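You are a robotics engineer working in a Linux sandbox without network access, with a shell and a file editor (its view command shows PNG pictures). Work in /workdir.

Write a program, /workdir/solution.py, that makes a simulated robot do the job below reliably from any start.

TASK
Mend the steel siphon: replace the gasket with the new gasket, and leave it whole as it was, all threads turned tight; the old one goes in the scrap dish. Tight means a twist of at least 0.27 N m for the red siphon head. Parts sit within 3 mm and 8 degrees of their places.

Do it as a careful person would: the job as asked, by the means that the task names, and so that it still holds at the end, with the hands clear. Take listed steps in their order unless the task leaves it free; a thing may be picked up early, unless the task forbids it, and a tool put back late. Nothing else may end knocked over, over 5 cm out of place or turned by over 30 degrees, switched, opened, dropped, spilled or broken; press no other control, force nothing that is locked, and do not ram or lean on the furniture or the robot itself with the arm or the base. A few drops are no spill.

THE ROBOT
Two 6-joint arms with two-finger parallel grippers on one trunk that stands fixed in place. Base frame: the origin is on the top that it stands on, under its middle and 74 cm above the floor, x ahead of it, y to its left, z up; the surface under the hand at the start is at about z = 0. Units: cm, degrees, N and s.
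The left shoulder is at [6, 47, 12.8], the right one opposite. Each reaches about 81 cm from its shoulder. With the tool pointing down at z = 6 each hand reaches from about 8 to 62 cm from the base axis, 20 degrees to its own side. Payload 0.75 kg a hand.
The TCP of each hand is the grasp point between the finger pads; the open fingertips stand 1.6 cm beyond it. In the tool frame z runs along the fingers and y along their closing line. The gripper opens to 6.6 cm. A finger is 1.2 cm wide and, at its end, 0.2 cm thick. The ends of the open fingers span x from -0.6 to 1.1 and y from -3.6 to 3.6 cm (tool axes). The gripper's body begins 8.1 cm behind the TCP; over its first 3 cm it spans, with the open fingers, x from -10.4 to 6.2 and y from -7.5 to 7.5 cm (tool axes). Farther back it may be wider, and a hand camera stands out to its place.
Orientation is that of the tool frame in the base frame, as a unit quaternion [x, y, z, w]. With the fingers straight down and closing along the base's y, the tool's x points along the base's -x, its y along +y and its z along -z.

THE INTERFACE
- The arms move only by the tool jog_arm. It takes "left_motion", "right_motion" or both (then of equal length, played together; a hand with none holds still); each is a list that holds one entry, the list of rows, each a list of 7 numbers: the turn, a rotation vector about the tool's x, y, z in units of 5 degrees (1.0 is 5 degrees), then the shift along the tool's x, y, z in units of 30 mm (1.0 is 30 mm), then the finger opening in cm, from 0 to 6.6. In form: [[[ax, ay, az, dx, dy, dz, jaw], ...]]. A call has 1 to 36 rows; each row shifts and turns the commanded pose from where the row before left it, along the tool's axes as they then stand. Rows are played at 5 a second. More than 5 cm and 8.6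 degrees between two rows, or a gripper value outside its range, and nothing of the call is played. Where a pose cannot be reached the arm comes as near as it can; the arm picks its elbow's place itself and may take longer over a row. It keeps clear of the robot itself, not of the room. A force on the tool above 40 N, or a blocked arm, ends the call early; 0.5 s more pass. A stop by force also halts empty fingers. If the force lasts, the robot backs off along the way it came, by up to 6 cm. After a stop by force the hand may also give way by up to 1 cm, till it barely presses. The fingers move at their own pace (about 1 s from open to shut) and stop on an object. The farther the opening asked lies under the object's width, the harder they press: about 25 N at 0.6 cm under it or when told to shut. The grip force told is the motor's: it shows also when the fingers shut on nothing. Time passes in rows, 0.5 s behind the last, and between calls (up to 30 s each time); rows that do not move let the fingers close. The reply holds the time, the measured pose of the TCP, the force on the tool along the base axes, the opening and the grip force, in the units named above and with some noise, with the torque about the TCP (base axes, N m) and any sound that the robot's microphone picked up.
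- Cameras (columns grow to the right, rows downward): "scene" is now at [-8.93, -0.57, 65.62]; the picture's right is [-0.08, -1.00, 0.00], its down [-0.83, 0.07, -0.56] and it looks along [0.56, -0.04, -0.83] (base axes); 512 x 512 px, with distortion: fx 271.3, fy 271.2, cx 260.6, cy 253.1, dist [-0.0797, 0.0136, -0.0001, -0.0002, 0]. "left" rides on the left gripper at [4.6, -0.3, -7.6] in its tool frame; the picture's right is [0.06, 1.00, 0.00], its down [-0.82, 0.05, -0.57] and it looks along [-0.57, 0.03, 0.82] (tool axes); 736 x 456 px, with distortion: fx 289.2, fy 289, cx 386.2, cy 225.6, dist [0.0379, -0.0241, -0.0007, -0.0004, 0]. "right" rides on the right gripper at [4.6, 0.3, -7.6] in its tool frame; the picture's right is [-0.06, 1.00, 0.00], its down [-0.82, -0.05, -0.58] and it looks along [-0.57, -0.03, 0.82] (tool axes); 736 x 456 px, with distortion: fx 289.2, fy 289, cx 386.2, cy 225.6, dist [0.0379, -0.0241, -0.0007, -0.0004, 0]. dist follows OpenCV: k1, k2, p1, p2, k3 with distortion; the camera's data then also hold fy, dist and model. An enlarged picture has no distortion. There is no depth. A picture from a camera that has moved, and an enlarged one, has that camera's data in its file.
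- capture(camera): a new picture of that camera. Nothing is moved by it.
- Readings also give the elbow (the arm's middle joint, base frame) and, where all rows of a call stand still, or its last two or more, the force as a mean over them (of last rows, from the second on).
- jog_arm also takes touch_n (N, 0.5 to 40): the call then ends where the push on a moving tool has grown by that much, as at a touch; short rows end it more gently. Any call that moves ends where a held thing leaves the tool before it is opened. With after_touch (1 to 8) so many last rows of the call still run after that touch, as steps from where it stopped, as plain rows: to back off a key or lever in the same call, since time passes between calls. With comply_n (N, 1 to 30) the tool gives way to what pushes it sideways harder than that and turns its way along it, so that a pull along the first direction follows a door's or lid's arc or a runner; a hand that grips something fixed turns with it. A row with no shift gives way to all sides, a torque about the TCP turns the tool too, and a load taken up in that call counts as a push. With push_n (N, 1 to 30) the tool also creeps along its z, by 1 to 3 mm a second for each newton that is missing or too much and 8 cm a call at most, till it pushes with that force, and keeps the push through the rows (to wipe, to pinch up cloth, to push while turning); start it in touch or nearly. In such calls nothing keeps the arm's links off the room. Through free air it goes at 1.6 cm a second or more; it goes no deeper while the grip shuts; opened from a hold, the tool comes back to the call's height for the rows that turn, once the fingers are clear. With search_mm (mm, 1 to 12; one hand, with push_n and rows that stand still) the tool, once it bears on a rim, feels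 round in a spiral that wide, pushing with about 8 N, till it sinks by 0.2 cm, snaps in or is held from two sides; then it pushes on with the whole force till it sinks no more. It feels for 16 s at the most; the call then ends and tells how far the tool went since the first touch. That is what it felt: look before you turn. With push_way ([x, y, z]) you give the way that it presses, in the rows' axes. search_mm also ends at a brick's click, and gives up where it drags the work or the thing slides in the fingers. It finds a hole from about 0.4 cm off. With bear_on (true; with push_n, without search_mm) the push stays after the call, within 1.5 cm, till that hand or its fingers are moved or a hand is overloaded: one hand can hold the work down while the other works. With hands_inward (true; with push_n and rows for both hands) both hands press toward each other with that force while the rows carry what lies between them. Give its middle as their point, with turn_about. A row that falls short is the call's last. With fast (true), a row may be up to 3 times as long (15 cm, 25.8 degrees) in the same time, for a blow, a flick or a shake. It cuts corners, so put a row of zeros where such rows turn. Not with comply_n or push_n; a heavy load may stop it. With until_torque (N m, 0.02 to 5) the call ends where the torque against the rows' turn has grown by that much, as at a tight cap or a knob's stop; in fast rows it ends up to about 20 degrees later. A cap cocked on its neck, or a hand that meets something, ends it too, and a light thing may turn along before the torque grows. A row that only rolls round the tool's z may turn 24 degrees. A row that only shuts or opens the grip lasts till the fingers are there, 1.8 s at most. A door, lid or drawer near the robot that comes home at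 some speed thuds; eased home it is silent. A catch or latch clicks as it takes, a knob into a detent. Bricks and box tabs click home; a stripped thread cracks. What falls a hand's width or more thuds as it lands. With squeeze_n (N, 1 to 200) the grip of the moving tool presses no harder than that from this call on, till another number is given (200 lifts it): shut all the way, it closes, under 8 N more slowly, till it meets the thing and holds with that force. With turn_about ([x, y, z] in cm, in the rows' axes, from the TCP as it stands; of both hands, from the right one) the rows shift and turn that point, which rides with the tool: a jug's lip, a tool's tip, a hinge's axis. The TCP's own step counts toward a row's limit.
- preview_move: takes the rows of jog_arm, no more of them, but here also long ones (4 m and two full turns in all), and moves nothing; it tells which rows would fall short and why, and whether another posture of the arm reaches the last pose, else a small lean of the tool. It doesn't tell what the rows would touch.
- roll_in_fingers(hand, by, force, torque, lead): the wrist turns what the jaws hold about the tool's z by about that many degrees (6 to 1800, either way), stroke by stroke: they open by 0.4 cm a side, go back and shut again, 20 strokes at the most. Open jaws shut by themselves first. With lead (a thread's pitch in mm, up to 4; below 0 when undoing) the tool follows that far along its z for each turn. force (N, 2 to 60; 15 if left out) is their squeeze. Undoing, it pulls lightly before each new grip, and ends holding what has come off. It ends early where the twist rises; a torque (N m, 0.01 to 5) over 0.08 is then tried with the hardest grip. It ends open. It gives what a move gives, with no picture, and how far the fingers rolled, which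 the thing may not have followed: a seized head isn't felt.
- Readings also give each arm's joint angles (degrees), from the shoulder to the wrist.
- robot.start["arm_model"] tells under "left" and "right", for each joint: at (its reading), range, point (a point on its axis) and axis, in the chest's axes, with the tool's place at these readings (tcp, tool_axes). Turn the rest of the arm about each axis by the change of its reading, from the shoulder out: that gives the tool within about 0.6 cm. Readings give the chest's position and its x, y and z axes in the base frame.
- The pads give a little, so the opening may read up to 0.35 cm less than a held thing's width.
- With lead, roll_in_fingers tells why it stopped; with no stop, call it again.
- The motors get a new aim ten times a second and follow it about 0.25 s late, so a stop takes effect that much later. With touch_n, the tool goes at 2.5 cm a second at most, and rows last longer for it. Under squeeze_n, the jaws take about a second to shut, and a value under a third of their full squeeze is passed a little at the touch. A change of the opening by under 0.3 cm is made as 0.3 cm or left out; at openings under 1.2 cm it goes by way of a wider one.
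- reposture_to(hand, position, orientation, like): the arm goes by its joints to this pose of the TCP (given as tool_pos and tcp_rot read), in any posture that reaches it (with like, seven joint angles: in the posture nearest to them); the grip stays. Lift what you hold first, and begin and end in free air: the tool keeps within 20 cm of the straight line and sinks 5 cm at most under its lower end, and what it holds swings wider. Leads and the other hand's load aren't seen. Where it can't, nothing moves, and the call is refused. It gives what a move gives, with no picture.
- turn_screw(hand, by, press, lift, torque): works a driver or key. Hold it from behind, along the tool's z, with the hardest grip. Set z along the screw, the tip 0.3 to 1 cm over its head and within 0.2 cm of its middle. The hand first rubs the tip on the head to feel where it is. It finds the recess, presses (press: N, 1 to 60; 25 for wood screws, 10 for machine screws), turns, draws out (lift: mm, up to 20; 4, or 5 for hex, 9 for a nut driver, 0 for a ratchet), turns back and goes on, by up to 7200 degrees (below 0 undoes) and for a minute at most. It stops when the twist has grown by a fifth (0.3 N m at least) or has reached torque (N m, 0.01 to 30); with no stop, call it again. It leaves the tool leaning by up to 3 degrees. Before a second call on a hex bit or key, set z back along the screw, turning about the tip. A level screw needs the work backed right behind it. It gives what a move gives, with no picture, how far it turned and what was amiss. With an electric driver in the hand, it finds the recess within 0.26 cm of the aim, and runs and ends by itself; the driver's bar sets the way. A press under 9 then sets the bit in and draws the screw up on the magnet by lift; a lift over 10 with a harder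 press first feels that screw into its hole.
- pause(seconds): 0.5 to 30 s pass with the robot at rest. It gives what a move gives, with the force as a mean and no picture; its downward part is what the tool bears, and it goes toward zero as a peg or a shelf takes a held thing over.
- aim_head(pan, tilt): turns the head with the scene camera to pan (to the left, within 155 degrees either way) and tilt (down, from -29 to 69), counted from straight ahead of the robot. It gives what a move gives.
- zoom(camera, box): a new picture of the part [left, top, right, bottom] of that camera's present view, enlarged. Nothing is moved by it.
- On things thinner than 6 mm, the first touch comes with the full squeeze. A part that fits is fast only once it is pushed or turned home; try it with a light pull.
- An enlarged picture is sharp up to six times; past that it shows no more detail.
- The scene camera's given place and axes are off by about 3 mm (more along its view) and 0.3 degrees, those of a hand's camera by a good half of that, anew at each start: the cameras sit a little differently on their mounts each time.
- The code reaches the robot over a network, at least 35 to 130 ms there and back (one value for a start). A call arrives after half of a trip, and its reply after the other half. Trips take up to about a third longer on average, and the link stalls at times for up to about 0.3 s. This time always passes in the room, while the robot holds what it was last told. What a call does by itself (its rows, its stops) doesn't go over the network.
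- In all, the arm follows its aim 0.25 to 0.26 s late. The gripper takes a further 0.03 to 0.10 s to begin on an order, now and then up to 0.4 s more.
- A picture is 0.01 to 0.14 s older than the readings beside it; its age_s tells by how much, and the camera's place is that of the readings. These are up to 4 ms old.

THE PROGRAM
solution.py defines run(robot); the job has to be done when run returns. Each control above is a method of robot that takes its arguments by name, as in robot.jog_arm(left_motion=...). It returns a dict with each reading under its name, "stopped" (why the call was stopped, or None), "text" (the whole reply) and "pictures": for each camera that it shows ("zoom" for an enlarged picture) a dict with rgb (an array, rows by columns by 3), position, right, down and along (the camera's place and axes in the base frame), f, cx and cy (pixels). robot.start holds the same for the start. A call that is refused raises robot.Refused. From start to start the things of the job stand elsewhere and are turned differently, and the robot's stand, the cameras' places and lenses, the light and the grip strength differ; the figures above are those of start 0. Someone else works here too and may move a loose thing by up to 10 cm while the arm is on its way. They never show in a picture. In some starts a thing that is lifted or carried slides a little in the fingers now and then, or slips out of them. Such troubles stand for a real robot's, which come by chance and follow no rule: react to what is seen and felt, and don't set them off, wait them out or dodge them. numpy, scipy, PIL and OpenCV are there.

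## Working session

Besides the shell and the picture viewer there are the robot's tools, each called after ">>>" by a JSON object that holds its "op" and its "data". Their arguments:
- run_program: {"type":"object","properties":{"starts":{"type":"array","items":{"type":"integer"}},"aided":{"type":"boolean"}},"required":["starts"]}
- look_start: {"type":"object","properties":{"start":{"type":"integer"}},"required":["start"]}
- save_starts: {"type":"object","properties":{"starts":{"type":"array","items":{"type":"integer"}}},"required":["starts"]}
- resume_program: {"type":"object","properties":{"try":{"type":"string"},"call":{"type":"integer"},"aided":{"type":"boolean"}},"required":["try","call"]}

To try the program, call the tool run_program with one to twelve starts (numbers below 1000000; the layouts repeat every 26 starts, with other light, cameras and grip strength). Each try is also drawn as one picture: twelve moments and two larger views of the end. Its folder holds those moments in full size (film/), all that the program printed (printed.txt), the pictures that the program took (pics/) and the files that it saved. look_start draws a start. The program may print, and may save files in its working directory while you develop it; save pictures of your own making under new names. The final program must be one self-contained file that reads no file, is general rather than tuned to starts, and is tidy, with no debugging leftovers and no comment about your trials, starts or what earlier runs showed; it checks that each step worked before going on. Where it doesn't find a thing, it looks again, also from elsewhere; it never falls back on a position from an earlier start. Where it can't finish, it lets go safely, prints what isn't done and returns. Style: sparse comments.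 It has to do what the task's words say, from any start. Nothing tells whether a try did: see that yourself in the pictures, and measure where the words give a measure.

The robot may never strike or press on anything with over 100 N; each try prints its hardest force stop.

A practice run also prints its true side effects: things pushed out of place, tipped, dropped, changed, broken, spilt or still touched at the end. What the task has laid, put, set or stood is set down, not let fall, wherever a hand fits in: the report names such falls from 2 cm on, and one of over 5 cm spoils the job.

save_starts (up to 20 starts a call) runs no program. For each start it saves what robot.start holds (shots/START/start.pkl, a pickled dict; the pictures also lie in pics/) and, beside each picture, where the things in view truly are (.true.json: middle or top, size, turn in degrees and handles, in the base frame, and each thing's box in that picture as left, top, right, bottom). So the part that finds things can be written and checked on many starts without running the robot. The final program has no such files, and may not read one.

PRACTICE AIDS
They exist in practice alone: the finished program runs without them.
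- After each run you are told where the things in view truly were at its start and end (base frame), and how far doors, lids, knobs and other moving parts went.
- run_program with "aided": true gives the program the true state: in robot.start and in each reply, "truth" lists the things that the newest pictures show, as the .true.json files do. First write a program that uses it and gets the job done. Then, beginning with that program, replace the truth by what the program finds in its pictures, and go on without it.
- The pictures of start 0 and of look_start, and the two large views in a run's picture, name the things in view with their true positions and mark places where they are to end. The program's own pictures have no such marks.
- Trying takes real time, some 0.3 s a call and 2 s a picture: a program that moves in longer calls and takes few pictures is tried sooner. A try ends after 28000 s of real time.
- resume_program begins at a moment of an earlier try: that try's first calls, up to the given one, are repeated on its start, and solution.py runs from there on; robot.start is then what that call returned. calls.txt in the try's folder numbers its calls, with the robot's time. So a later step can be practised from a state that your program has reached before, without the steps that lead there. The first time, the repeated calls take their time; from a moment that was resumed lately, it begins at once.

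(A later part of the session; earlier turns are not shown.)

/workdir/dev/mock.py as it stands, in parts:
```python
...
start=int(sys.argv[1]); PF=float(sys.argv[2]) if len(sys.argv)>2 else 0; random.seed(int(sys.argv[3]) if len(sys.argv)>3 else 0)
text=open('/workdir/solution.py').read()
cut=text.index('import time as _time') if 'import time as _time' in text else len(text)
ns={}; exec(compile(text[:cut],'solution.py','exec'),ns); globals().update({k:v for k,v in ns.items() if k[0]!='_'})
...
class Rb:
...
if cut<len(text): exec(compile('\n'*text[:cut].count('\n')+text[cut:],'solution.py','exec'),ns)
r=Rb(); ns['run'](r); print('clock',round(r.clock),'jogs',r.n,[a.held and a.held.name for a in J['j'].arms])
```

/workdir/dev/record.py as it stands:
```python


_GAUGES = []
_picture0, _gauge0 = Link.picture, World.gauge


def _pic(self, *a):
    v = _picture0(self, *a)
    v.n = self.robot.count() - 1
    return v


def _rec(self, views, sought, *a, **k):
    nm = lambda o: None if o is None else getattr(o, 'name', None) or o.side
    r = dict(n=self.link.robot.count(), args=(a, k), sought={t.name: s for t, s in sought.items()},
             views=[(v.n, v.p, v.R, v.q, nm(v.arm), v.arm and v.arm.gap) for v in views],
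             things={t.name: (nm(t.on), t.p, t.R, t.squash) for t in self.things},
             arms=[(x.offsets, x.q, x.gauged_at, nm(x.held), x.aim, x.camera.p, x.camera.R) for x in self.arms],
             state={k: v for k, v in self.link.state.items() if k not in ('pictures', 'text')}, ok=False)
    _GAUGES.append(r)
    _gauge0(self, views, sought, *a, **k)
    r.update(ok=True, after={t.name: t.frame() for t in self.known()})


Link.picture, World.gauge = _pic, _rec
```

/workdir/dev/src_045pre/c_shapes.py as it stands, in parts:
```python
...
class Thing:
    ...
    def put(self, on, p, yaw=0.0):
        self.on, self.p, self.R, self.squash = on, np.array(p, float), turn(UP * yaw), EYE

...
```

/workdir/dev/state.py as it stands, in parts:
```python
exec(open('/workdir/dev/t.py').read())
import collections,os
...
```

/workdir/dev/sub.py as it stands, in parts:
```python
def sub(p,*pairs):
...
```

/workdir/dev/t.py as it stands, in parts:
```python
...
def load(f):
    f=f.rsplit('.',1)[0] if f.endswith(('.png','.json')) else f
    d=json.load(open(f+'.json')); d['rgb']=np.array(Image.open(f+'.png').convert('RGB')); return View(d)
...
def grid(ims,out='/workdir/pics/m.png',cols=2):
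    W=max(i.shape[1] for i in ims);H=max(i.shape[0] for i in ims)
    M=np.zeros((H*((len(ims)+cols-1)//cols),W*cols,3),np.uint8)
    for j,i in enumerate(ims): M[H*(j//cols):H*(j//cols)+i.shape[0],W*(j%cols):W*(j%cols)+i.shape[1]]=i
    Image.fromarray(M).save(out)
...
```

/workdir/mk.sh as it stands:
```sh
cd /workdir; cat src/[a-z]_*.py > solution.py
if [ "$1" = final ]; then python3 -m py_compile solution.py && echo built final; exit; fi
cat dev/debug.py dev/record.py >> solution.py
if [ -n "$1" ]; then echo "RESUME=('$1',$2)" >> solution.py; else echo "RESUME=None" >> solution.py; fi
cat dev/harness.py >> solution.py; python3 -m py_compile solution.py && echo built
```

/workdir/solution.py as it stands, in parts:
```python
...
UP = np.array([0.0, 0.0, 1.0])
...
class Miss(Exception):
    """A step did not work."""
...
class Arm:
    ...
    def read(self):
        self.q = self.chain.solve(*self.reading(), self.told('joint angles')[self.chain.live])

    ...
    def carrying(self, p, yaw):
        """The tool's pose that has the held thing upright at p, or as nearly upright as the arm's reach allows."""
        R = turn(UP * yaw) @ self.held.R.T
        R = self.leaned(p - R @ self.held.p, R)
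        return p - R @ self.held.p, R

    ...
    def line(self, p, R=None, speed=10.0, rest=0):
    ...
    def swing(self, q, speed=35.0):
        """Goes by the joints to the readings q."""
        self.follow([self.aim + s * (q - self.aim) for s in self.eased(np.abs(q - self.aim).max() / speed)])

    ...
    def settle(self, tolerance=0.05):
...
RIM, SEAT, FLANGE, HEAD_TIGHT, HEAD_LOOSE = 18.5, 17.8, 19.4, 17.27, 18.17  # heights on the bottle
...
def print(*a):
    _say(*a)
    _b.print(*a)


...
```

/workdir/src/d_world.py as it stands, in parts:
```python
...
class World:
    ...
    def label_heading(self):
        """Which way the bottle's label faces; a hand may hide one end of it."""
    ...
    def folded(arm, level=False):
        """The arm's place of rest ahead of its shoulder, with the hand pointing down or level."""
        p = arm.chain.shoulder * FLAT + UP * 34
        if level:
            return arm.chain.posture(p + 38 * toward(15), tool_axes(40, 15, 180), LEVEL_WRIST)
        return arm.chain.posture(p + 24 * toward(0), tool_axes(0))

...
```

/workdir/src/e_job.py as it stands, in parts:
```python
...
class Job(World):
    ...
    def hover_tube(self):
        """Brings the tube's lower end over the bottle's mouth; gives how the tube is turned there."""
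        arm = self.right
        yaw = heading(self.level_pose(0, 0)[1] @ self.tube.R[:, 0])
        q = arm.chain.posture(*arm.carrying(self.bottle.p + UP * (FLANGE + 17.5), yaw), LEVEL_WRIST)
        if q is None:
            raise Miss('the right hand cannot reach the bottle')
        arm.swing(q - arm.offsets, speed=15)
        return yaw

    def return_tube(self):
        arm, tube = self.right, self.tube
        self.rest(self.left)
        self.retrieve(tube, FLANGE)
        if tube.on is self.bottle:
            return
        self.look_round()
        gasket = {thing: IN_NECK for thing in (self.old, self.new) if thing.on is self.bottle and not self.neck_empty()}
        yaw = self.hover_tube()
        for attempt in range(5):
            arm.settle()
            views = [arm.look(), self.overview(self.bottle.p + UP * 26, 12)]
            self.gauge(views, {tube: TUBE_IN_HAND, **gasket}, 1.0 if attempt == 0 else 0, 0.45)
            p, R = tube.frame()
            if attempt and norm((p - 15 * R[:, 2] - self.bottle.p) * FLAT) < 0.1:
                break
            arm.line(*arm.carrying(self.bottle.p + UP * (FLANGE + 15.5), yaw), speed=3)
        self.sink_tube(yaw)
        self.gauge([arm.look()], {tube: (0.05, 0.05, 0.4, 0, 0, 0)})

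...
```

```bash
cd /workdir; export OMP_NUM_THREADS=1; python3 - <<'E'
exec(open('dev/sub.py').read())
sub('src/e_job.py',("""        arm.swing(q - arm.offsets, speed=15)
        return yaw
""","""        arm.swing(q - arm.offsets, speed=15)
        arm.settle()
        return yaw
"""),("""        for attempt in range(5):
            arm.settle()
            views""","""        for attempt in range(5):
            views"""),("""            arm.line(*arm.carrying(self.bottle.p + UP * (FLANGE + 15.5), yaw), speed=3)
""","""            arm.line(*arm.carrying(self.bottle.p + UP * (FLANGE + 15.5), yaw), speed=3)
            arm.settle()
"""))
E
cat > dev/tidy.py <<'E'
import ast,re,collections
t=open('/workdir/solution.py').read(); tree=ast.parse(t)
words=collections.Counter(re.findall(r'[A-Za-z_]\w*',t))
defs=set()
for n in ast.walk(tree):
    if isinstance(n,(ast.FunctionDef,ast.ClassDef)): defs.add(n.name)
    elif isinstance(n,ast.Name) and isinstance(n.ctx,ast.Store): defs.add(n.id)
    elif isinstance(n,ast.Attribute) and isinstance(n.ctx,ast.Store): defs.add(n.attr)
    elif isinstance(n,ast.alias): defs.add((n.asname or n.name))
print('once:',[d for d in defs if words[d]<2])
for f in ast.walk(tree):
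    if isinstance(f,ast.FunctionDef):
        st={n.id for n in ast.walk(f) if isinstance(n,ast.Name) and isinstance(n.ctx,ast.Store)}|{a.arg for a in f.args.args}
        ld={n.id for n in ast.walk(f) if isinstance(n,ast.Name) and isinstance(n.ctx,ast.Load)}
        u=st-ld-{'_','self'}
        if u: print('unused in',f.name,u)
L=t.split('\n'); print('lines',len(L),'longest',max(map(len,L)),'long',[i+1 for i,l in enumerate(L) if len(l)>130])
print('suspect:',[l.strip()[:80] for l in L if re.search(r'open\(|pickle|imwrite|truth|TODO|debug|import (os|time|json)',l)])
print('prints:',[l.strip()[:90] for l in L if 'print(' in l])
print('comments:'); [print('  ',l.strip()[l.strip().index('#'):]) for l in L if '#' in l]
E
./mk.sh final; python3 dev/tidy.py; bash dev/mocks.sh 0.1 2>&1 | cut -c1-120; for k in 5 6 7 8; do python3 dev/mock.py 0 0.45 $k 2>&1 | tail -2 | cut -c1-160 & done; wait
```

```text
built final
once: ['run']
lines 1760 longest 130 long []
suspect: []
prints: ["print(f'While {name}: {miss}.')", "print('Not done:', ', '.join(name for name, _ in steps[done:]) + '.')", "print('The gasket is replaced, the head is tight and the old gasket is in the dish.')"]
comments:
   # N m per degree of each joint
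   # degrees that each joint's reading may be off
   # Weights of red, green and blue that make each material bright; at a border the earlier material is sought.
   # A grey gasket looks like its own shadow, but for its dark bore.
   # A finger in the tool's frame, with its pad at y = 0, and the blocks of the gripper's body.
   # heights on the bottle
   # degrees of the bottle's girth
   # cm a turn, and degrees from tight to free
   # how far a thing on the table may be from where it was seen
   # forearm roll and wrist bend for a level hand with its camera on top
   # shadows look much like the grey gasket
   # Rows cannot take the wrist through its straight posture.
   # the place on the pads that takes a gasket's flange
   # heights of the grips on the head, for turning and for carrying
   # N m beyond the drag of the free thread; a weak grip slips between the two
   # the ways in which the head may move in the fingers
   # the opening (cm) and the squeeze (N) for a gasket
   # how the tight head is turned against the bottle's label
   # Taking and setting down
   # Only one way round lets the wrist set the head on the bottle as it stood.
   # The thread
   # An off-centre grip rocks the bottle; it shows in how far half a turn pushes the hand aside.
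   # A grasp that has failed once is taken anew at a freer place.
   # makes way for the right hand, whose camera watches the fit
   # The dip tube, with its valve and spring
   # The gaskets
   # The gasket is worked out with a pull that stays under the bottle's weight.
   # Trouble
The gasket is replaced, the head is tight and the old gasket is in the dish.
clock 662 jogs 359 [None, None]
The gasket is replaced, the head is tight and the old gasket is in the dish.
clock 647 jogs 359 [None, None]
The gasket is replaced, the head is tight and the old gasket is in the dish.
clock 658 jogs 361 [None, None]
The gasket is replaced, the head is tight and the old gasket is in the dish.
clock 890 jogs 487 [None, None]
The gasket is replaced, the head is tight and the old gasket is in the dish.
clock 767 jogs 426 [None, None]
The gasket is replaced, the head is tight and the old gasket is in the dish.
clock 785 jogs 424 [None, None]
Not done: finding the parts, taking the head off, lifting the dip tube out, taking the old gasket out, fitting the new g
clock 266 jogs 180 [None, None]
Not done: taking the head off, lifting the dip tube out, taking the old gasket out, fitting the new gasket, putting the dip tube back, putting the head on, tigh
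clock 139 jogs 78 [None, None]
Not done: taking the head off, lifting the dip tube out, taking the old gasket out, fitting the new gasket, putting the dip tube back, putting the head on, tigh
clock 218 jogs 103 [None, None]
Not done: taking the head off, lifting the dip tube out, taking the old gasket out, fitting the new gasket, putting the dip tube back, putting the head on, tigh
clock 416 jogs 219 [None, None]
Not done: taking the head off, lifting the dip tube out, taking the old gasket out, fitting the new gasket, putting the dip tube back, putting the head on, tigh
clock 304 jogs 148 [None, None]
```

```bash
cd /workdir; export OMP_NUM_THREADS=1; python3 - <<'E'
t=open('dev/mock.py').read()
t=t.replace("r=Rb(); ns['run'](r)","def _fail(s): raise Miss('forced')\nJob.return_tube=_fail\nr=Rb(); ns['run'](r)")
open('/tmp/mock_blind.py','w').write(t)
E
python3 /tmp/mock_blind.py 0 2>&1 | tail -3 | cut -c1-200; ./mk.sh final; cp solution.py dev/final_046.py; rm -rf dev/src_046; cp -r src dev/src_046; md5sum solution.py; tail -22 solution.py
```

```text
While putting the dip tube back: forced.
Not done: putting the dip tube back, putting the head on, tightening the head, putting the old gasket in the dish.
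clock 430 jogs 224 [None, None]
built final
1971ab2d2ee352cad27ce95ef49815c7  solution.py
                            self.return_tube()
                        else:
                            self.sink_tube(self.hover_tube())
                    self.recover()


def run(robot):
    job = Job(robot)
    steps = job.steps()
    for done, (name, step) in enumerate(steps):
        for _ in range(6):
            try:
                step()
                break
            except Miss as miss:
                print(f'While {name}: {miss}.')
                job.recover()
        else:
            job.give_up()
            print('Not done:', ', '.join(name for name, _ in steps[done:]) + '.')
            return
    print('The gasket is replaced, the head is tight and the old gasket is in the dish.')
```

>>> {"op": "run_program", "data": {"starts": [118,119,120,121,122,123,124,125,126,127,128,129], "aided": false}}

```text
start 118: the program ran to its end; ended at 946 s after 665 calls; force stops 0; side effects: none; picture: runs/046_start118/film.png
truly, at the start (base frame, cm): new gasket middle [14.8, 25.0, 0.8], turned 5.0 degrees; red siphon head middle [20.6, 4.5, 21.1], turned -90.0 degrees; scrap dish top [17.2, -14.3, 0.4], turned -78.0 degrees; leaflet middle [44.4, 33.8, 13.3], turned -96.0 degrees; steel siphon bottle middle [20.6, 5.0, 9.3], turned -90.0 degrees; tube stand middle [25.6, 25.0, 3.8], turned -90.0 degrees
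truly, at the end (base frame, cm): red siphon head middle [20.6, 4.3, 21.1], turned -92.0 degrees; gasket middle [17.3, -14.0, 1.2], turned -150.0 degrees; scrap dish top [17.2, -14.2, 0.4], turned -78.0 degrees; leaflet middle [44.4, 33.8, 13.3], turned -96.0 degrees; tube stand middle [25.6, 25.0, 3.8], turned -90.0 degrees
The gasket is replaced, the head is tight and the old gasket is in the dish.

start 119: the program ran to its end; ended at 949 s after 712 calls; force stops 0; side effects: none; picture: runs/046_start119/film.png
truly, at the start (base frame, cm): new gasket middle [5.9, 31.3, 0.8], turned -154.0 degrees; red siphon head middle [25.6, 9.5, 21.1], turned -90.0 degrees; scrap dish top [14.3, -15.7, 0.4], turned -75.0 degrees; steel siphon bottle middle [25.6, 10.0, 9.3], turned -90.0 degrees; tube stand middle [30.6, 30.0, 3.8], turned -90.0 degrees; leaflet middle [50.7, 40.0, 13.3], turned -96.0 degrees
truly, at the end (base frame, cm): red siphon head middle [25.6, 9.7, 21.1], turned -90.0 degrees; gasket middle [14.4, -15.8, 1.2], turned -179.0 degrees; scrap dish top [14.3, -15.7, 0.4], turned -75.0 degrees; leaflet middle [50.7, 40.0, 13.3], turned -96.0 degrees; tube stand middle [30.6, 30.0, 3.8], turned -90.0 degrees
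The gasket is replaced, the head is tight and the old gasket is in the dish.

start 120: the program ran to its end; ended at 932 s after 681 calls; force stops 0; side effects: none; picture: runs/046_start120/film.png
truly, at the start (base frame, cm): new gasket middle [10.7, 16.9, 0.8], turned 90.0 degrees; red siphon head middle [25.6, 9.5, 21.1], turned -90.0 degrees; scrap dish top [14.5, -14.6, 0.4], turned -123.0 degrees; steel siphon bottle middle [25.6, 10.0, 9.3], turned -90.0 degrees; tube stand middle [30.6, 30.0, 3.8], turned -90.0 degrees; leaflet middle [51.7, 40.2, 13.3], turned -90.0 degrees
truly, at the end (base frame, cm): red siphon head middle [25.5, 9.6, 21.1], turned -89.0 degrees; gasket middle [14.5, -14.4, 1.2], turned -95.0 degrees; scrap dish top [14.6, -14.5, 0.4], turned -123.0 degrees; leaflet middle [51.7, 40.2, 13.3], turned -90.0 degrees; tube stand middle [30.6, 30.0, 3.8], turned -90.0 degrees
The gasket is replaced, the head is tight and the old gasket is in the dish.

start 121: the program ran to its end; ended at 1075 s after 760 calls; force stops 0; side effects: none; picture: runs/046_start121/film.png
truly, at the start (base frame, cm): new gasket middle [16.7, 20.1, 0.8], turned 47.0 degrees; red siphon head middle [20.6, 9.5, 21.1], turned -90.0 degrees; scrap dish top [21.8, -13.0, 0.4], turned -67.0 degrees; leaflet middle [44.0, 34.6, 13.3], turned -94.0 degrees; tube stand middle [25.6, 30.0, 3.8], turned -90.0 degrees; steel siphon bottle middle [20.6, 10.0, 9.3], turned -90.0 degrees
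truly, at the end (base frame, cm): red siphon head middle [20.7, 9.5, 21.1], turned -103.0 degrees; gasket middle [21.8, -12.9, 1.2], turned -145.0 degrees; scrap dish top [21.8, -12.9, 0.4], turned -67.0 degrees; leaflet middle [44.0, 34.6, 13.3], turned -94.0 degrees; tube stand middle [25.6, 30.0, 3.8], turned -90.0 degrees
While fitting the new gasket: the left arm stopped: it could not reach its aim.
While putting the head on: the head and the dip tube did not show as expected.
The gasket is replaced, the head is tight and the old gasket is in the dish.

start 122: the program ran to its end; ended at 918 s after 676 calls; force stops 0; side effects: none; picture: runs/046_start122/film.png
truly, at the start (base frame, cm): new gasket middle [7.5, 27.5, 0.8], turned 150.0 degrees; red siphon head middle [20.6, -0.5, 21.1], turned -90.0 degrees; scrap dish top [23.1, -21.0, 0.4], turned -54.0 degrees; steel siphon bottle middle [20.6, 0.0, 9.3], turned -90.0 degrees; tube stand middle [25.6, 20.0, 3.8], turned -90.0 degrees; leaflet middle [41.8, 30.2, 13.3], turned -89.0 degrees; scrap dish middle [23.1, -21.0, 1.3], turned -54.0 degrees
truly, at the end (base frame, cm): red siphon head middle [20.7, -0.3, 21.1], turned -93.0 degrees; gasket middle [23.2, -21.1, 1.2], turned 165.0 degrees; scrap dish top [23.2, -21.0, 0.4], turned -54.0 degrees; leaflet middle [41.8, 30.2, 13.3], turned -89.0 degrees; tube stand middle [25.6, 20.0, 3.8], turned -90.0 degrees; scrap dish middle [23.2, -21.0, 1.3], turned -54.0 degrees
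The gasket is replaced, the head is tight and the old gasket is in the dish.

start 123: the program ran to its end; ended at 908 s after 661 calls; force stops 0; side effects: none; picture: runs/046_start123/film.png
truly, at the start (base frame, cm): new gasket middle [21.7, 18.1, 0.8], turned -74.0 degrees; red siphon head middle [30.6, 4.5, 21.1], turned -90.0 degrees; scrap dish top [15.9, -10.8, 0.4], turned -81.0 degrees; tube stand middle [35.6, 25.0, 3.8], turned -90.0 degrees; steel siphon bottle middle [30.6, 5.0, 9.3], turned -90.0 degrees
truly, at the end (base frame, cm): red siphon head middle [30.5, 5.0, 21.1], turned -74.0 degrees; gasket middle [16.1, -11.3, 1.2], turned 142.0 degrees; scrap dish top [15.9, -10.8, 0.4], turned -81.0 degrees; leaflet middle [59.2, 43.4, 13.3], turned -92.0 degrees; tube stand middle [35.6, 25.0, 3.8], turned -90.0 degrees
The gasket is replaced, the head is tight and the old gasket is in the dish.

start 124: the program ran to its end; ended at 916 s after 667 calls; force stops 0; side effects: none; picture: runs/046_start124/film.png
truly, at the start (base frame, cm): new gasket middle [6.9, 22.4, 0.8], turned 87.0 degrees; red siphon head middle [20.6, 9.5, 21.1], turned -90.0 degrees; scrap dish top [21.2, -6.5, 0.4], turned -103.0 degrees; leaflet middle [45.3, 37.8, 13.3], turned -101.0 degrees; tube stand middle [25.6, 30.0, 3.8], turned -90.0 degrees; steel siphon bottle middle [20.6, 10.0, 9.3], turned -90.0 degrees
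truly, at the end (base frame, cm): red siphon head middle [20.8, 9.5, 21.1], turned -92.0 degrees; gasket middle [21.2, -6.1, 1.2], turned -179.0 degrees; scrap dish top [21.2, -6.5, 0.4], turned -103.0 degrees; leaflet middle [45.3, 37.8, 13.3], turned -101.0 degrees; tube stand middle [25.6, 30.0, 3.8], turned -90.0 degrees
The gasket is replaced, the head is tight and the old gasket is in the dish.

start 125: the program ran to its end; ended at 894 s after 630 calls; force stops 0; side effects: none; picture: runs/046_start125/film.png
truly, at the start (base frame, cm): new gasket middle [20.4, 39.0, 0.8], turned -141.0 degrees; red siphon head middle [25.6, 4.5, 21.1], turned -90.0 degrees; scrap dish top [31.8, -18.0, 0.4], turned -72.0 degrees; tube stand middle [30.6, 25.0, 3.8], turned -90.0 degrees; steel siphon bottle middle [25.6, 5.0, 9.3], turned -90.0 degrees; leaflet middle [54.6, 40.4, 13.3], turned -92.0 degrees; scrap dish middle [31.8, -18.0, 1.3], turned -72.0 degrees
truly, at the end (base frame, cm): red siphon head middle [25.7, 4.8, 21.1], turned -79.0 degrees; gasket middle [31.8, -17.9, 1.2], turned 152.0 degrees; scrap dish top [31.8, -18.0, 0.4], turned -72.0 degrees; leaflet middle [54.6, 40.4, 13.3], turned -92.0 degrees; tube stand middle [30.6, 25.0, 3.8], turned -90.0 degrees; scrap dish middle [31.8, -18.0, 1.3], turned -72.0 degrees
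The gasket is replaced, the head is tight and the old gasket is in the dish.

start 126: the program ran to its end; ended at 960 s after 703 calls; force stops 0; side effects: none; picture: runs/046_start126/film.png
truly, at the start (base frame, cm): new gasket middle [25.1, 16.3, 0.8], turned 109.0 degrees; red siphon head middle [25.6, 4.5, 21.1], turned -90.0 degrees; scrap dish top [23.4, -13.5, 0.4], turned -52.0 degrees; steel siphon bottle middle [25.6, 5.0, 9.3], turned -90.0 degrees; tube stand middle [30.6, 25.0, 3.8], turned -90.0 degrees; scrap dish middle [23.4, -13.5, 1.3], turned -52.0 degrees
truly, at the end (base frame, cm): red siphon head middle [25.6, 4.8, 21.1], turned -90.0 degrees; gasket middle [23.4, -13.3, 1.2], turned 155.0 degrees; scrap dish top [23.4, -13.5, 0.4], turned -52.0 degrees; leaflet middle [50.5, 45.3, 13.3], turned -95.0 degrees; tube stand middle [30.6, 25.0, 3.8], turned -90.0 degrees
The gasket is replaced, the head is tight and the old gasket is in the dish.

start 127: the program ran to its end; ended at 943 s after 644 calls; force stops 0; side effects: none; picture: runs/046_start127/film.png
truly, at the start (base frame, cm): new gasket middle [-0.1, 28.3, 0.8], turned 123.0 degrees; red siphon head middle [20.6, 9.5, 21.1], turned -90.0 degrees; scrap dish top [22.0, -7.9, 0.4], turned -107.0 degrees; leaflet middle [45.9, 39.2, 13.3], turned -82.0 degrees; tube stand middle [25.6, 30.0, 3.8], turned -90.0 degrees; steel siphon bottle middle [20.6, 10.0, 9.3], turned -90.0 degrees
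truly, at the end (base frame, cm): red siphon head middle [20.6, 9.6, 21.1], turned -86.0 degrees; gasket middle [22.1, -7.9, 1.2], turned 150.0 degrees; scrap dish top [22.0, -7.9, 0.4], turned -107.0 degrees; leaflet middle [45.9, 39.2, 13.3], turned -82.0 degrees; tube stand middle [25.6, 30.0, 3.8], turned -90.0 degrees
The gasket is replaced, the head is tight and the old gasket is in the dish.

start 128: the program ran to its end; ended at 894 s after 664 calls; force stops 0; side effects: none; picture: runs/046_start128/film.png
truly, at the start (base frame, cm): new gasket middle [14.5, 28.5, 0.8], turned 126.0 degrees; red siphon head middle [20.6, 9.5, 21.1], turned -90.0 degrees; scrap dish top [25.5, -19.9, 0.4], turned -86.0 degrees; leaflet middle [45.0, 38.0, 13.3], turned -99.0 degrees; tube stand middle [25.6, 30.0, 3.8], turned -90.0 degrees; steel siphon bottle middle [20.6, 10.0, 9.3], turned -90.0 degrees; scrap dish middle [25.5, -19.9, 1.3], turned -86.0 degrees
truly, at the end (base frame, cm): red siphon head middle [20.6, 9.7, 21.1], turned -84.0 degrees; gasket middle [25.4, -20.0, 1.2], turned 122.0 degrees; scrap dish top [25.5, -19.9, 0.4], turned -86.0 degrees; leaflet middle [45.0, 38.0, 13.3], turned -99.0 degrees; tube stand middle [25.6, 30.0, 3.8], turned -90.0 degrees; scrap dish middle [25.5, -19.9, 1.3], turned -86.0 degrees
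The gasket is replaced, the head is tight and the old gasket is in the dish.

start 129: the program ran to its end; ended at 924 s after 672 calls; force stops 0; side effects: none; picture: runs/046_start129/film.png
truly, at the start (base frame, cm): new gasket middle [7.8, 17.0, 0.8], turned -41.0 degrees; red siphon head middle [20.6, 9.5, 21.1], turned -90.0 degrees; scrap dish top [12.0, -19.0, 0.4], turned -104.0 degrees; leaflet middle [46.5, 34.9, 13.3], turned -98.0 degrees; tube stand middle [25.6, 30.0, 3.8], turned -90.0 degrees; steel siphon bottle middle [20.6, 10.0, 9.3], turned -90.0 degrees
truly, at the end (base frame, cm): red siphon head middle [20.8, 10.3, 21.1], turned -77.0 degrees; gasket middle [11.9, -18.9, 1.2], turned 2.0 degrees; scrap dish top [12.0, -19.0, 0.4], turned -104.0 degrees; leaflet middle [46.5, 34.9, 13.3], turned -98.0 degrees; tube stand middle [25.6, 30.0, 3.8], turned -90.0 degrees
While taking the head off: the head slipped out of the left hand.
The gasket is replaced, the head is tight and the old gasket is in the dish.
```

View /workdir/runs/046_start129/film.png

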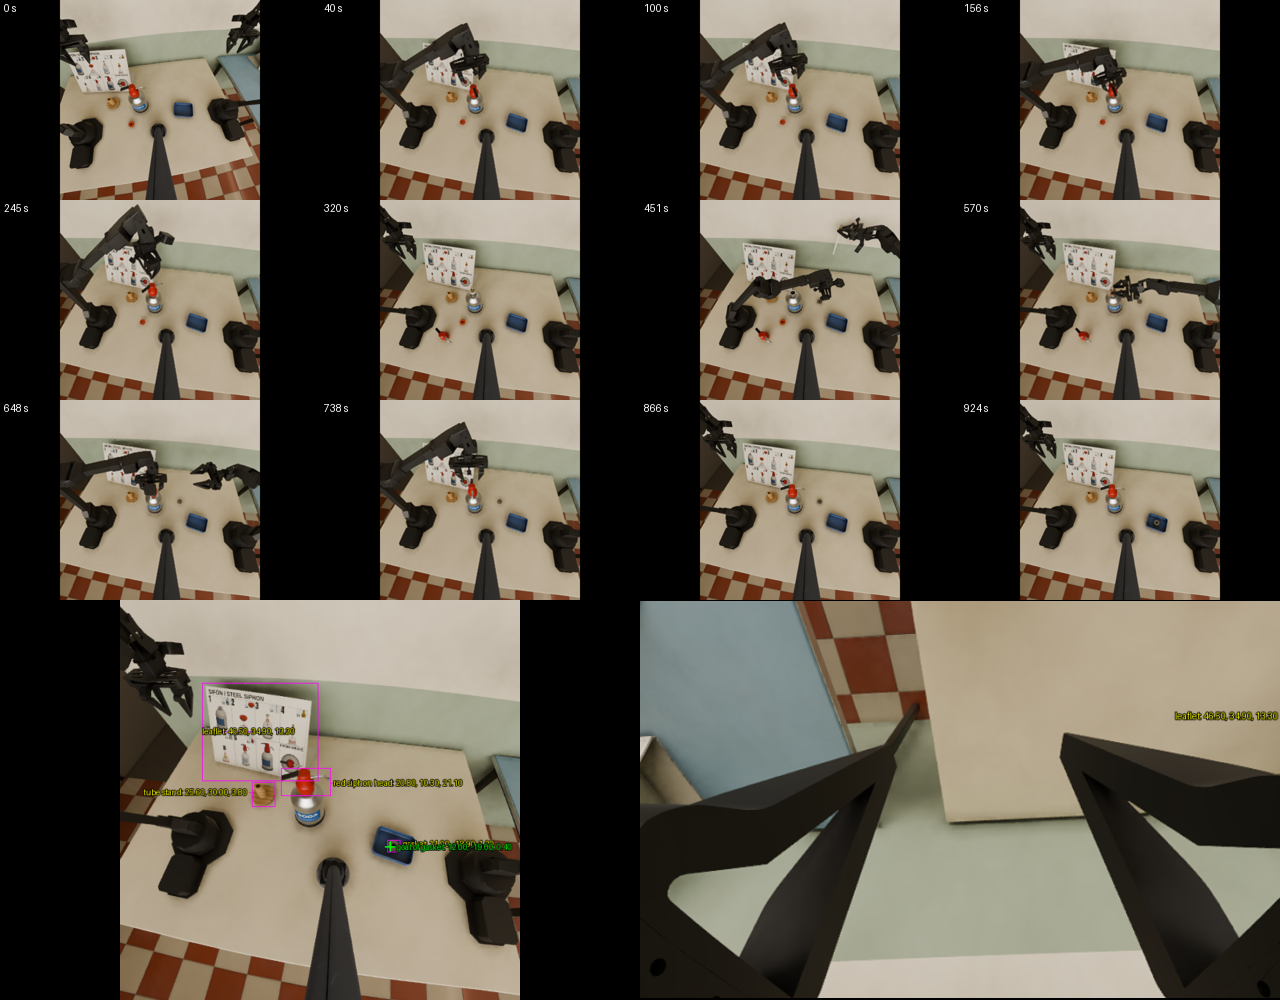

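View /workdir/runs/046_start121/film.png

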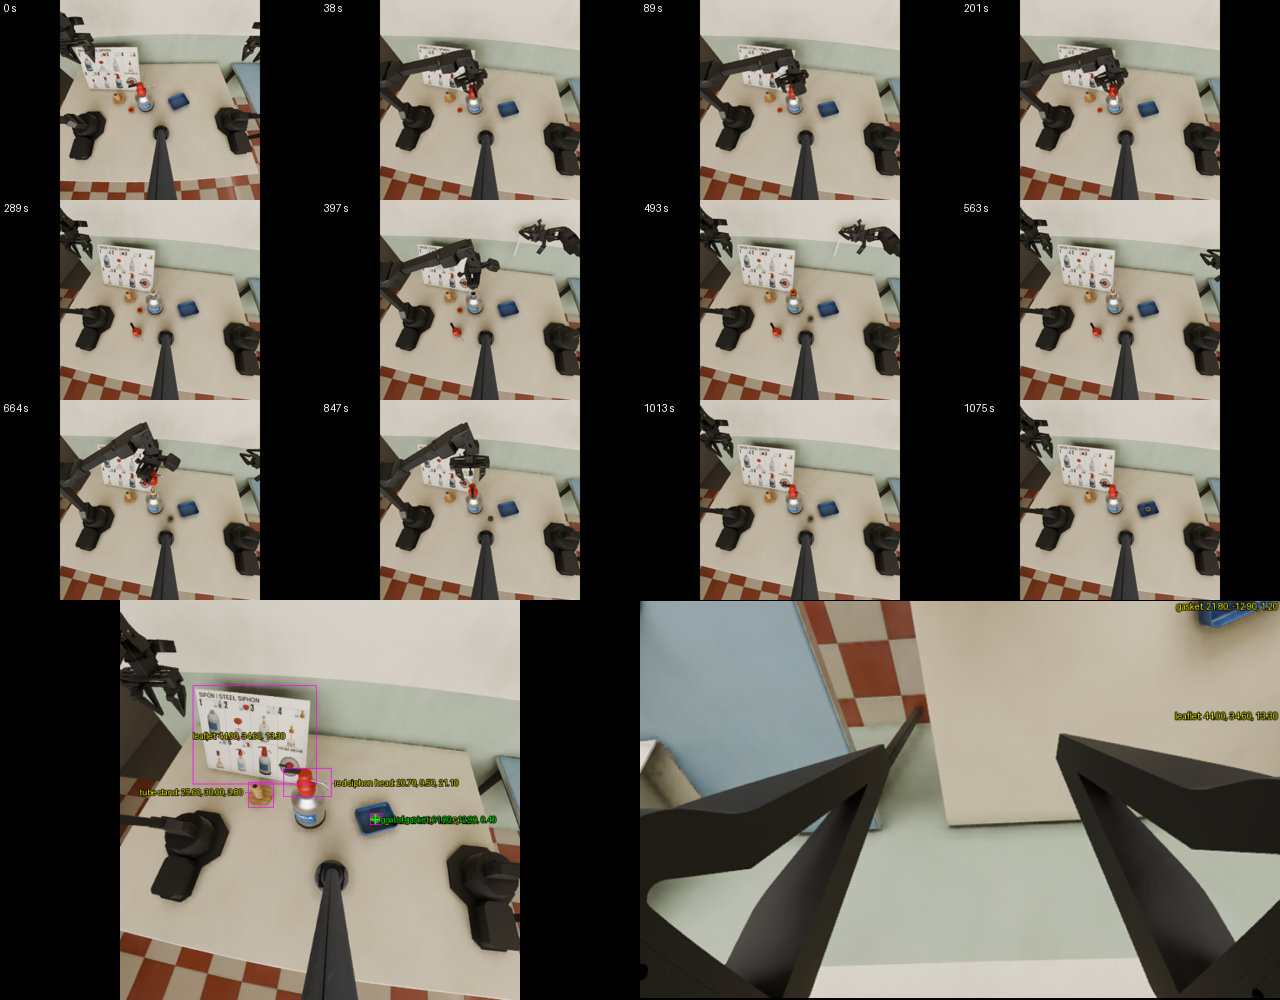

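```bash
cd /workdir; ls runs/046_start129; ls runs/046_start129/pics | wc -l; ls runs/046_start129/pics | head -8; sed -n '1,6p;165,200p' runs/046_start129/calls.txt | cut -c1-200; cat dev/tight.py; cat dev/harness.py
```

```text
calls.txt
film
film.png
pics
printed.txt
solution.py
210
000_left.json
000_left.png
000_right.json
000_right.png
000_scene.json
000_scene.png
002_left.json
002_left.png
1 0.8 s reposture_to
2 0.8 s capture
3 1.6 s reposture_to
4 1.7 s capture
5 2.5 s jog_arm
6 4.5 s jog_arm
165 236.8 s jog_arm
166 236.9 s zoom
167 240.4 s jog_arm
168 242.1 s jog_arm
169 243.5 s jog_arm
170 244.3 s jog_arm
171 245.0 s reposture_to
172 245.8 s jog_arm
173 246.6 s reposture_to
174 247.3 s jog_arm
175 250.5 s jog_arm
176 251.2 s jog_arm
177 251.3 s capture
178 251.9 s capture
179 252.5 s zoom
180 255.9 s jog_arm
181 259.1 s jog_arm
182 259.9 s jog_arm
183 260.6 s jog_arm
184 260.7 s capture
185 268.9 s jog_arm
186 270.0 s jog_arm
187 270.8 s jog_arm
188 271.5 s jog_arm
189 271.6 s capture
190 271.9 s zoom
191 273.6 s jog_arm
192 275.4 s jog_arm
193 276.1 s jog_arm
194 276.9 s jog_arm
195 277.6 s jog_arm
196 278.4 s jog_arm
197 280.1 s jog_arm
198 280.8 s jog_arm
199 281.9 s jog_arm
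200 283.5 s jog_arm
import re,sys,glob
for d in sorted(glob.glob(f'/workdir/runs/{sys.argv[1]}_*'),key=lambda d:int(d.split('start')[1])):
    t=open(d+'/debug.txt').read()
    if 'STEP tightening' not in t: continue
    i=t.index('STEP tightening'); pre=t[:i]
    j=t.find('STEP putting the old'); seg=t[i:j if j>0 else None]
    print('==',d.split('start')[1],'labels',' '.join(re.findall(r'label (-?\d+)',pre)),'| j6',re.findall(r'plan left \[[^\]]*\] \[[^\]]* +(\S+)\] tilt (\d+)',pre)[-1])
    out=[]
    for m in re.finditer(r'undone (-?\d+)|(-?\d+):(-?\d\.\d\d)|label (-?\d+)|(While[^\n]*)',seg):
        if m[2] and int(m[2])>130 and float(m[3])<0.25: continue
        out.append(f'U{m[1]}' if m[1] else f'{m[2]}:{m[3][1:] if m[3][0]=="0" else m[3]}' if m[2] else f'L{int(m[4])%360}' if m[4] else '!'+m[5][35:50])
    print('  ',' '.join(out)[:700])


import pickle as _pickle
_run = run


class _Dev:
    def __init__(self, robot):
        self.robot, self.Refused, self.log, self.old = robot, robot.Refused, [], []
        self.start = robot.start
        if RESUME:
            self.start, old = _pickle.load(open(f'/workdir/runs/{RESUME[0]}/log.pkl', 'rb'))
            self.old = old[:RESUME[1]]

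    def count(self):
        return len(self.log)

    def __getattr__(self, name):
        def call(**kw):
            n = len(self.log)
            if n < len(self.old):
                assert self.old[n][0] == name, (n, self.old[n][0], name)
                r = self.old[n][2]
                if n == len(self.old) - 1:
                    print('---- live from here')
            else:
                try:
                    r = getattr(self.robot, name)(**kw)
                except self.Refused as e:
                    r = e.args[0]
            self.log.append((name, kw, r))
            if isinstance(r, str):
                raise self.Refused(r)
            return r
        return call


def run(robot):
    d = _Dev(robot)
    try:
        _run(d)
    finally:
        _pickle.dump(_GAUGES, open('gauges.pkl', 'wb'))
        _pickle.dump((d.start, d.log), open('log.pkl', 'wb'))
```

```bash
cd /workdir; export OMP_NUM_THREADS=1; md5sum solution.py dev/final_046.py runs/046_start129/solution.py; ls runs/046_start121/pics/*.png | xargs -n1 basename | tr '\n' ' ' | cut -c1-1900; echo; cat runs/046_start121/pics/000_scene.json | cut -c1-500; echo; grep -n reposture runs/046_start121/calls.txt; grep -n "capture\|zoom" runs/046_start121/calls.txt | awk -F: '{print $2}' | awk '{printf "%s:%s ", $1, substr($4,1,1)}' | cut -c1-1500
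```

```text
1971ab2d2ee352cad27ce95ef49815c7  solution.py
1971ab2d2ee352cad27ce95ef49815c7  dev/final_046.py
1971ab2d2ee352cad27ce95ef49815c7  runs/046_start129/solution.py
000_left.png 000_right.png 000_scene.png 002_left.png 004_right.png 010_scene.png 011_scene.png 019_left.png 028_left.png 029_zoom.png 030_zoom.png 055_left.png 056_zoom.png 077_left.png 078_zoom.png 102_left.png 103_zoom.png 127_left.png 128_zoom.png 150_left.png 151_zoom.png 174_left.png 175_zoom.png 196_left.png 197_zoom.png 210_zoom.png 212_scene.png 218_left.png 219_zoom.png 237_scene.png 238_scene.png 247_right.png 252_right.png 259_right.png 260_zoom.png 262_scene.png 263_zoom.png 272_left.png 278_left.png 312_zoom.png 314_scene.png 322_left.png 323_zoom.png 335_scene.png 343_left.png 348_left.png 364_left.png 365_zoom.png 372_left.png 373_zoom.png 392_scene.png 393_zoom.png 397_left.png 409_left.png 410_zoom.png 415_scene.png 416_zoom.png 422_right.png 423_zoom.png 429_right.png 430_zoom.png 436_right.png 437_zoom.png 452_right.png 456_scene.png 457_zoom.png 458_scene.png 464_left.png 466_left.png 485_left.png 486_zoom.png 487_zoom.png 493_left.png 494_zoom.png 495_zoom.png 501_left.png 502_zoom.png 503_zoom.png 521_scene.png 527_left.png 528_zoom.png 544_scene.png 545_zoom.png 546_scene.png 552_left.png 554_left.png 571_left.png 572_zoom.png 573_zoom.png 580_left.png 581_zoom.png 582_zoom.png 588_left.png 589_zoom.png 590_zoom.png 612_scene.png 618_left.png 626_left.png 627_zoom.png 647_left.png 648_zoom.png 667_left.png 668_zoom.png 684_left.png 685_zoom.png 706_left.png 707_zoom.png 727_left.png 728_zoom.png 758_left.png 759_zoom.png 763_scene.png 764_scene.png 765_scene.png 774_right.png 780_right.png 795_right.png 796_zoom.png 812_zoom.png 

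{"position": [-9.58, -0.2, 64.91], "right": [-0.0322, -0.9995, 0.0], "down": [-0.8833, 0.0284, -0.468], "along": [0.4678, -0.0151, -0.8837], "f": 259.5, "cx": 260.6, "cy": 253.1, "fy": 259.4, "dist": [-0.0797, 0.0136, -0.0001, -0.0002, 0], "model": "radial", "age_s": 0.081}

1:1 0.8 s reposture_to
3:3 1.7 s reposture_to
211:211 300.6 s reposture_to
345:345 486.6 s reposture_to
347:347 488.2 s reposture_to
461:461 639.9 s reposture_to
463:463 642.1 s reposture_to
466:466 648.5 s reposture_to
473:473 662.1 s reposture_to
561:561 793.5 s reposture_to
2:c 4:c 9:c 10:c 17:c 25:c 26:z 27:z 47:c 48:z 64:c 65:z 85:c 86:z 106:c 107:z 126:c 127:z 147:c 148:z 167:c 168:z 180:z 182:c 188:c 189:z 205:c 206:c 214:c 219:c 225:c 226:z 228:c 229:z 238:c 244:c 275:z 277:c 285:c 286:z 297:c 305:c 310:c 325:c 326:z 332:c 333:z 351:c 352:z 356:c 368:c 369:z 373:c 374:z 380:c 381:z 387:c 388:z 394:c 395:z 409:c 413:c 414:z 415:c 421:c 423:c 441:c 442:z 443:z 449:c 450:z 451:z 457:c 458:z 459:z 476:c 482:c 483:z 499:c 500:z 501:c 507:c 509:c 526:c 527:z 528:z 534:c 535:z 536:z 542:c 543:z 544:z 565:c 571:c 579:c 580:z 599:c 600:z 619:c 620:z 635:c 636:z 656:c 657:z 677:c 678:z 707:c 708:z 712:c 713:c 714:c 723:c 729:c 744:c 745:z 760:z 
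```

```bash
cd /workdir; export OMP_NUM_THREADS=1; cat > dev/clean_tight.py <<'E'
exec(open('/workdir/dev/t.py').read())
# start: (bottle x, y, true head yaw at the end)
T={118:(20.6,5,-92),119:(25.6,10,-90),120:(25.6,10,-89),121:(20.6,10,-103),122:(20.6,0,-93),123:(30.6,5,-74),124:(20.6,10,-92),125:(25.6,5,-79),126:(25.6,5,-90),127:(20.6,10,-86),128:(20.6,10,-84),129:(20.6,10,-77)}
S=pickle.load(open('/workdir/shots/0/start.pkl','rb'))
class Rb: Refused=KeyError; start=S
ims=[]
for s,(x,y,yaw) in T.items():
    fs=sorted(glob.glob(f'/workdir/runs/046_start{s}/pics/*.png'))
    zs=[f for a,f in zip(fs,fs[1:]) if a.endswith('_left.png') and f.endswith('_zoom.png')]
    last_left=max(f for f in fs if f.endswith('_left.png'))
    out=[]
    for f in (zs[0],zs[-1]):
        j=Job(Rb)
        for a in j.arms: a.q=a.aim=j.folded(a)
        j.bottle.put(None,[x,y,0]); v=load(f); j.overview=lambda *a,v=v: copy(v)
        try: out.append(j.label_heading()%360)
        except Miss: out.append(np.nan)
    print(s,'label %.0f -> %.0f'%tuple(out),'head %+d'%(yaw+90),'short of the first tight angle by %+.0f deg'%((yaw+90)-(out[1]-out[0])))
E
python3 dev/clean_tight.py; python3 - <<'E'
exec(open('/workdir/dev/t.py').read())
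d='/workdir/runs/046_start121/pics/'
ims=[np.array(Image.open(d+n+'.png').convert('RGB')) for n in ('372_left','373_zoom','397_left','501_left','502_zoom','503_zoom','588_left','589_zoom','590_zoom')]
ims=[cv2.resize(i,None,fx=380/i.shape[0],fy=380/i.shape[0]) for i in ims]
grid(ims,cols=3)
E
sed -n '333,348p' runs/046_start121/calls.txt | tr '\n' ';'
```

```text
118 label 180 -> 179 head -2 short of the first tight angle by -0 deg
119 label 179 -> 182 head +0 short of the first tight angle by -3 deg
120 label 180 -> 181 head +1 short of the first tight angle by -1 deg
121 label 179 -> 167 head -13 short of the first tight angle by -0 deg
122 label 180 -> 181 head -3 short of the first tight angle by -4 deg
123 label 179 -> 196 head +16 short of the first tight angle by -1 deg
124 label 180 -> 179 head -2 short of the first tight angle by -1 deg
125 label 180 -> 187 head +11 short of the first tight angle by +4 deg
126 label 179 -> 181 head +0 short of the first tight angle by -2 deg
127 label 178 -> 181 head +4 short of the first tight angle by +1 deg
128 label 177 -> 177 head +6 short of the first tight angle by +6 deg
129 label 178 -> 186 head +13 short of the first tight angle by +5 deg
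333 471.1 s zoom;334 472.5 s jog_arm;335 473.2 s jog_arm;336 474.0 s jog_arm;337 474.8 s jog_arm;338 475.6 s jog_arm;339 477.2 s jog_arm;340 479.8 s jog_arm;341 482.0 s jog_arm;342 483.4 s jog_arm;343 485.0 s jog_arm;344 485.8 s jog_arm;345 486.6 s reposture_to;346 487.4 s jog_arm;347 488.2 s reposture_to;348 489.0 s jog_arm;
```

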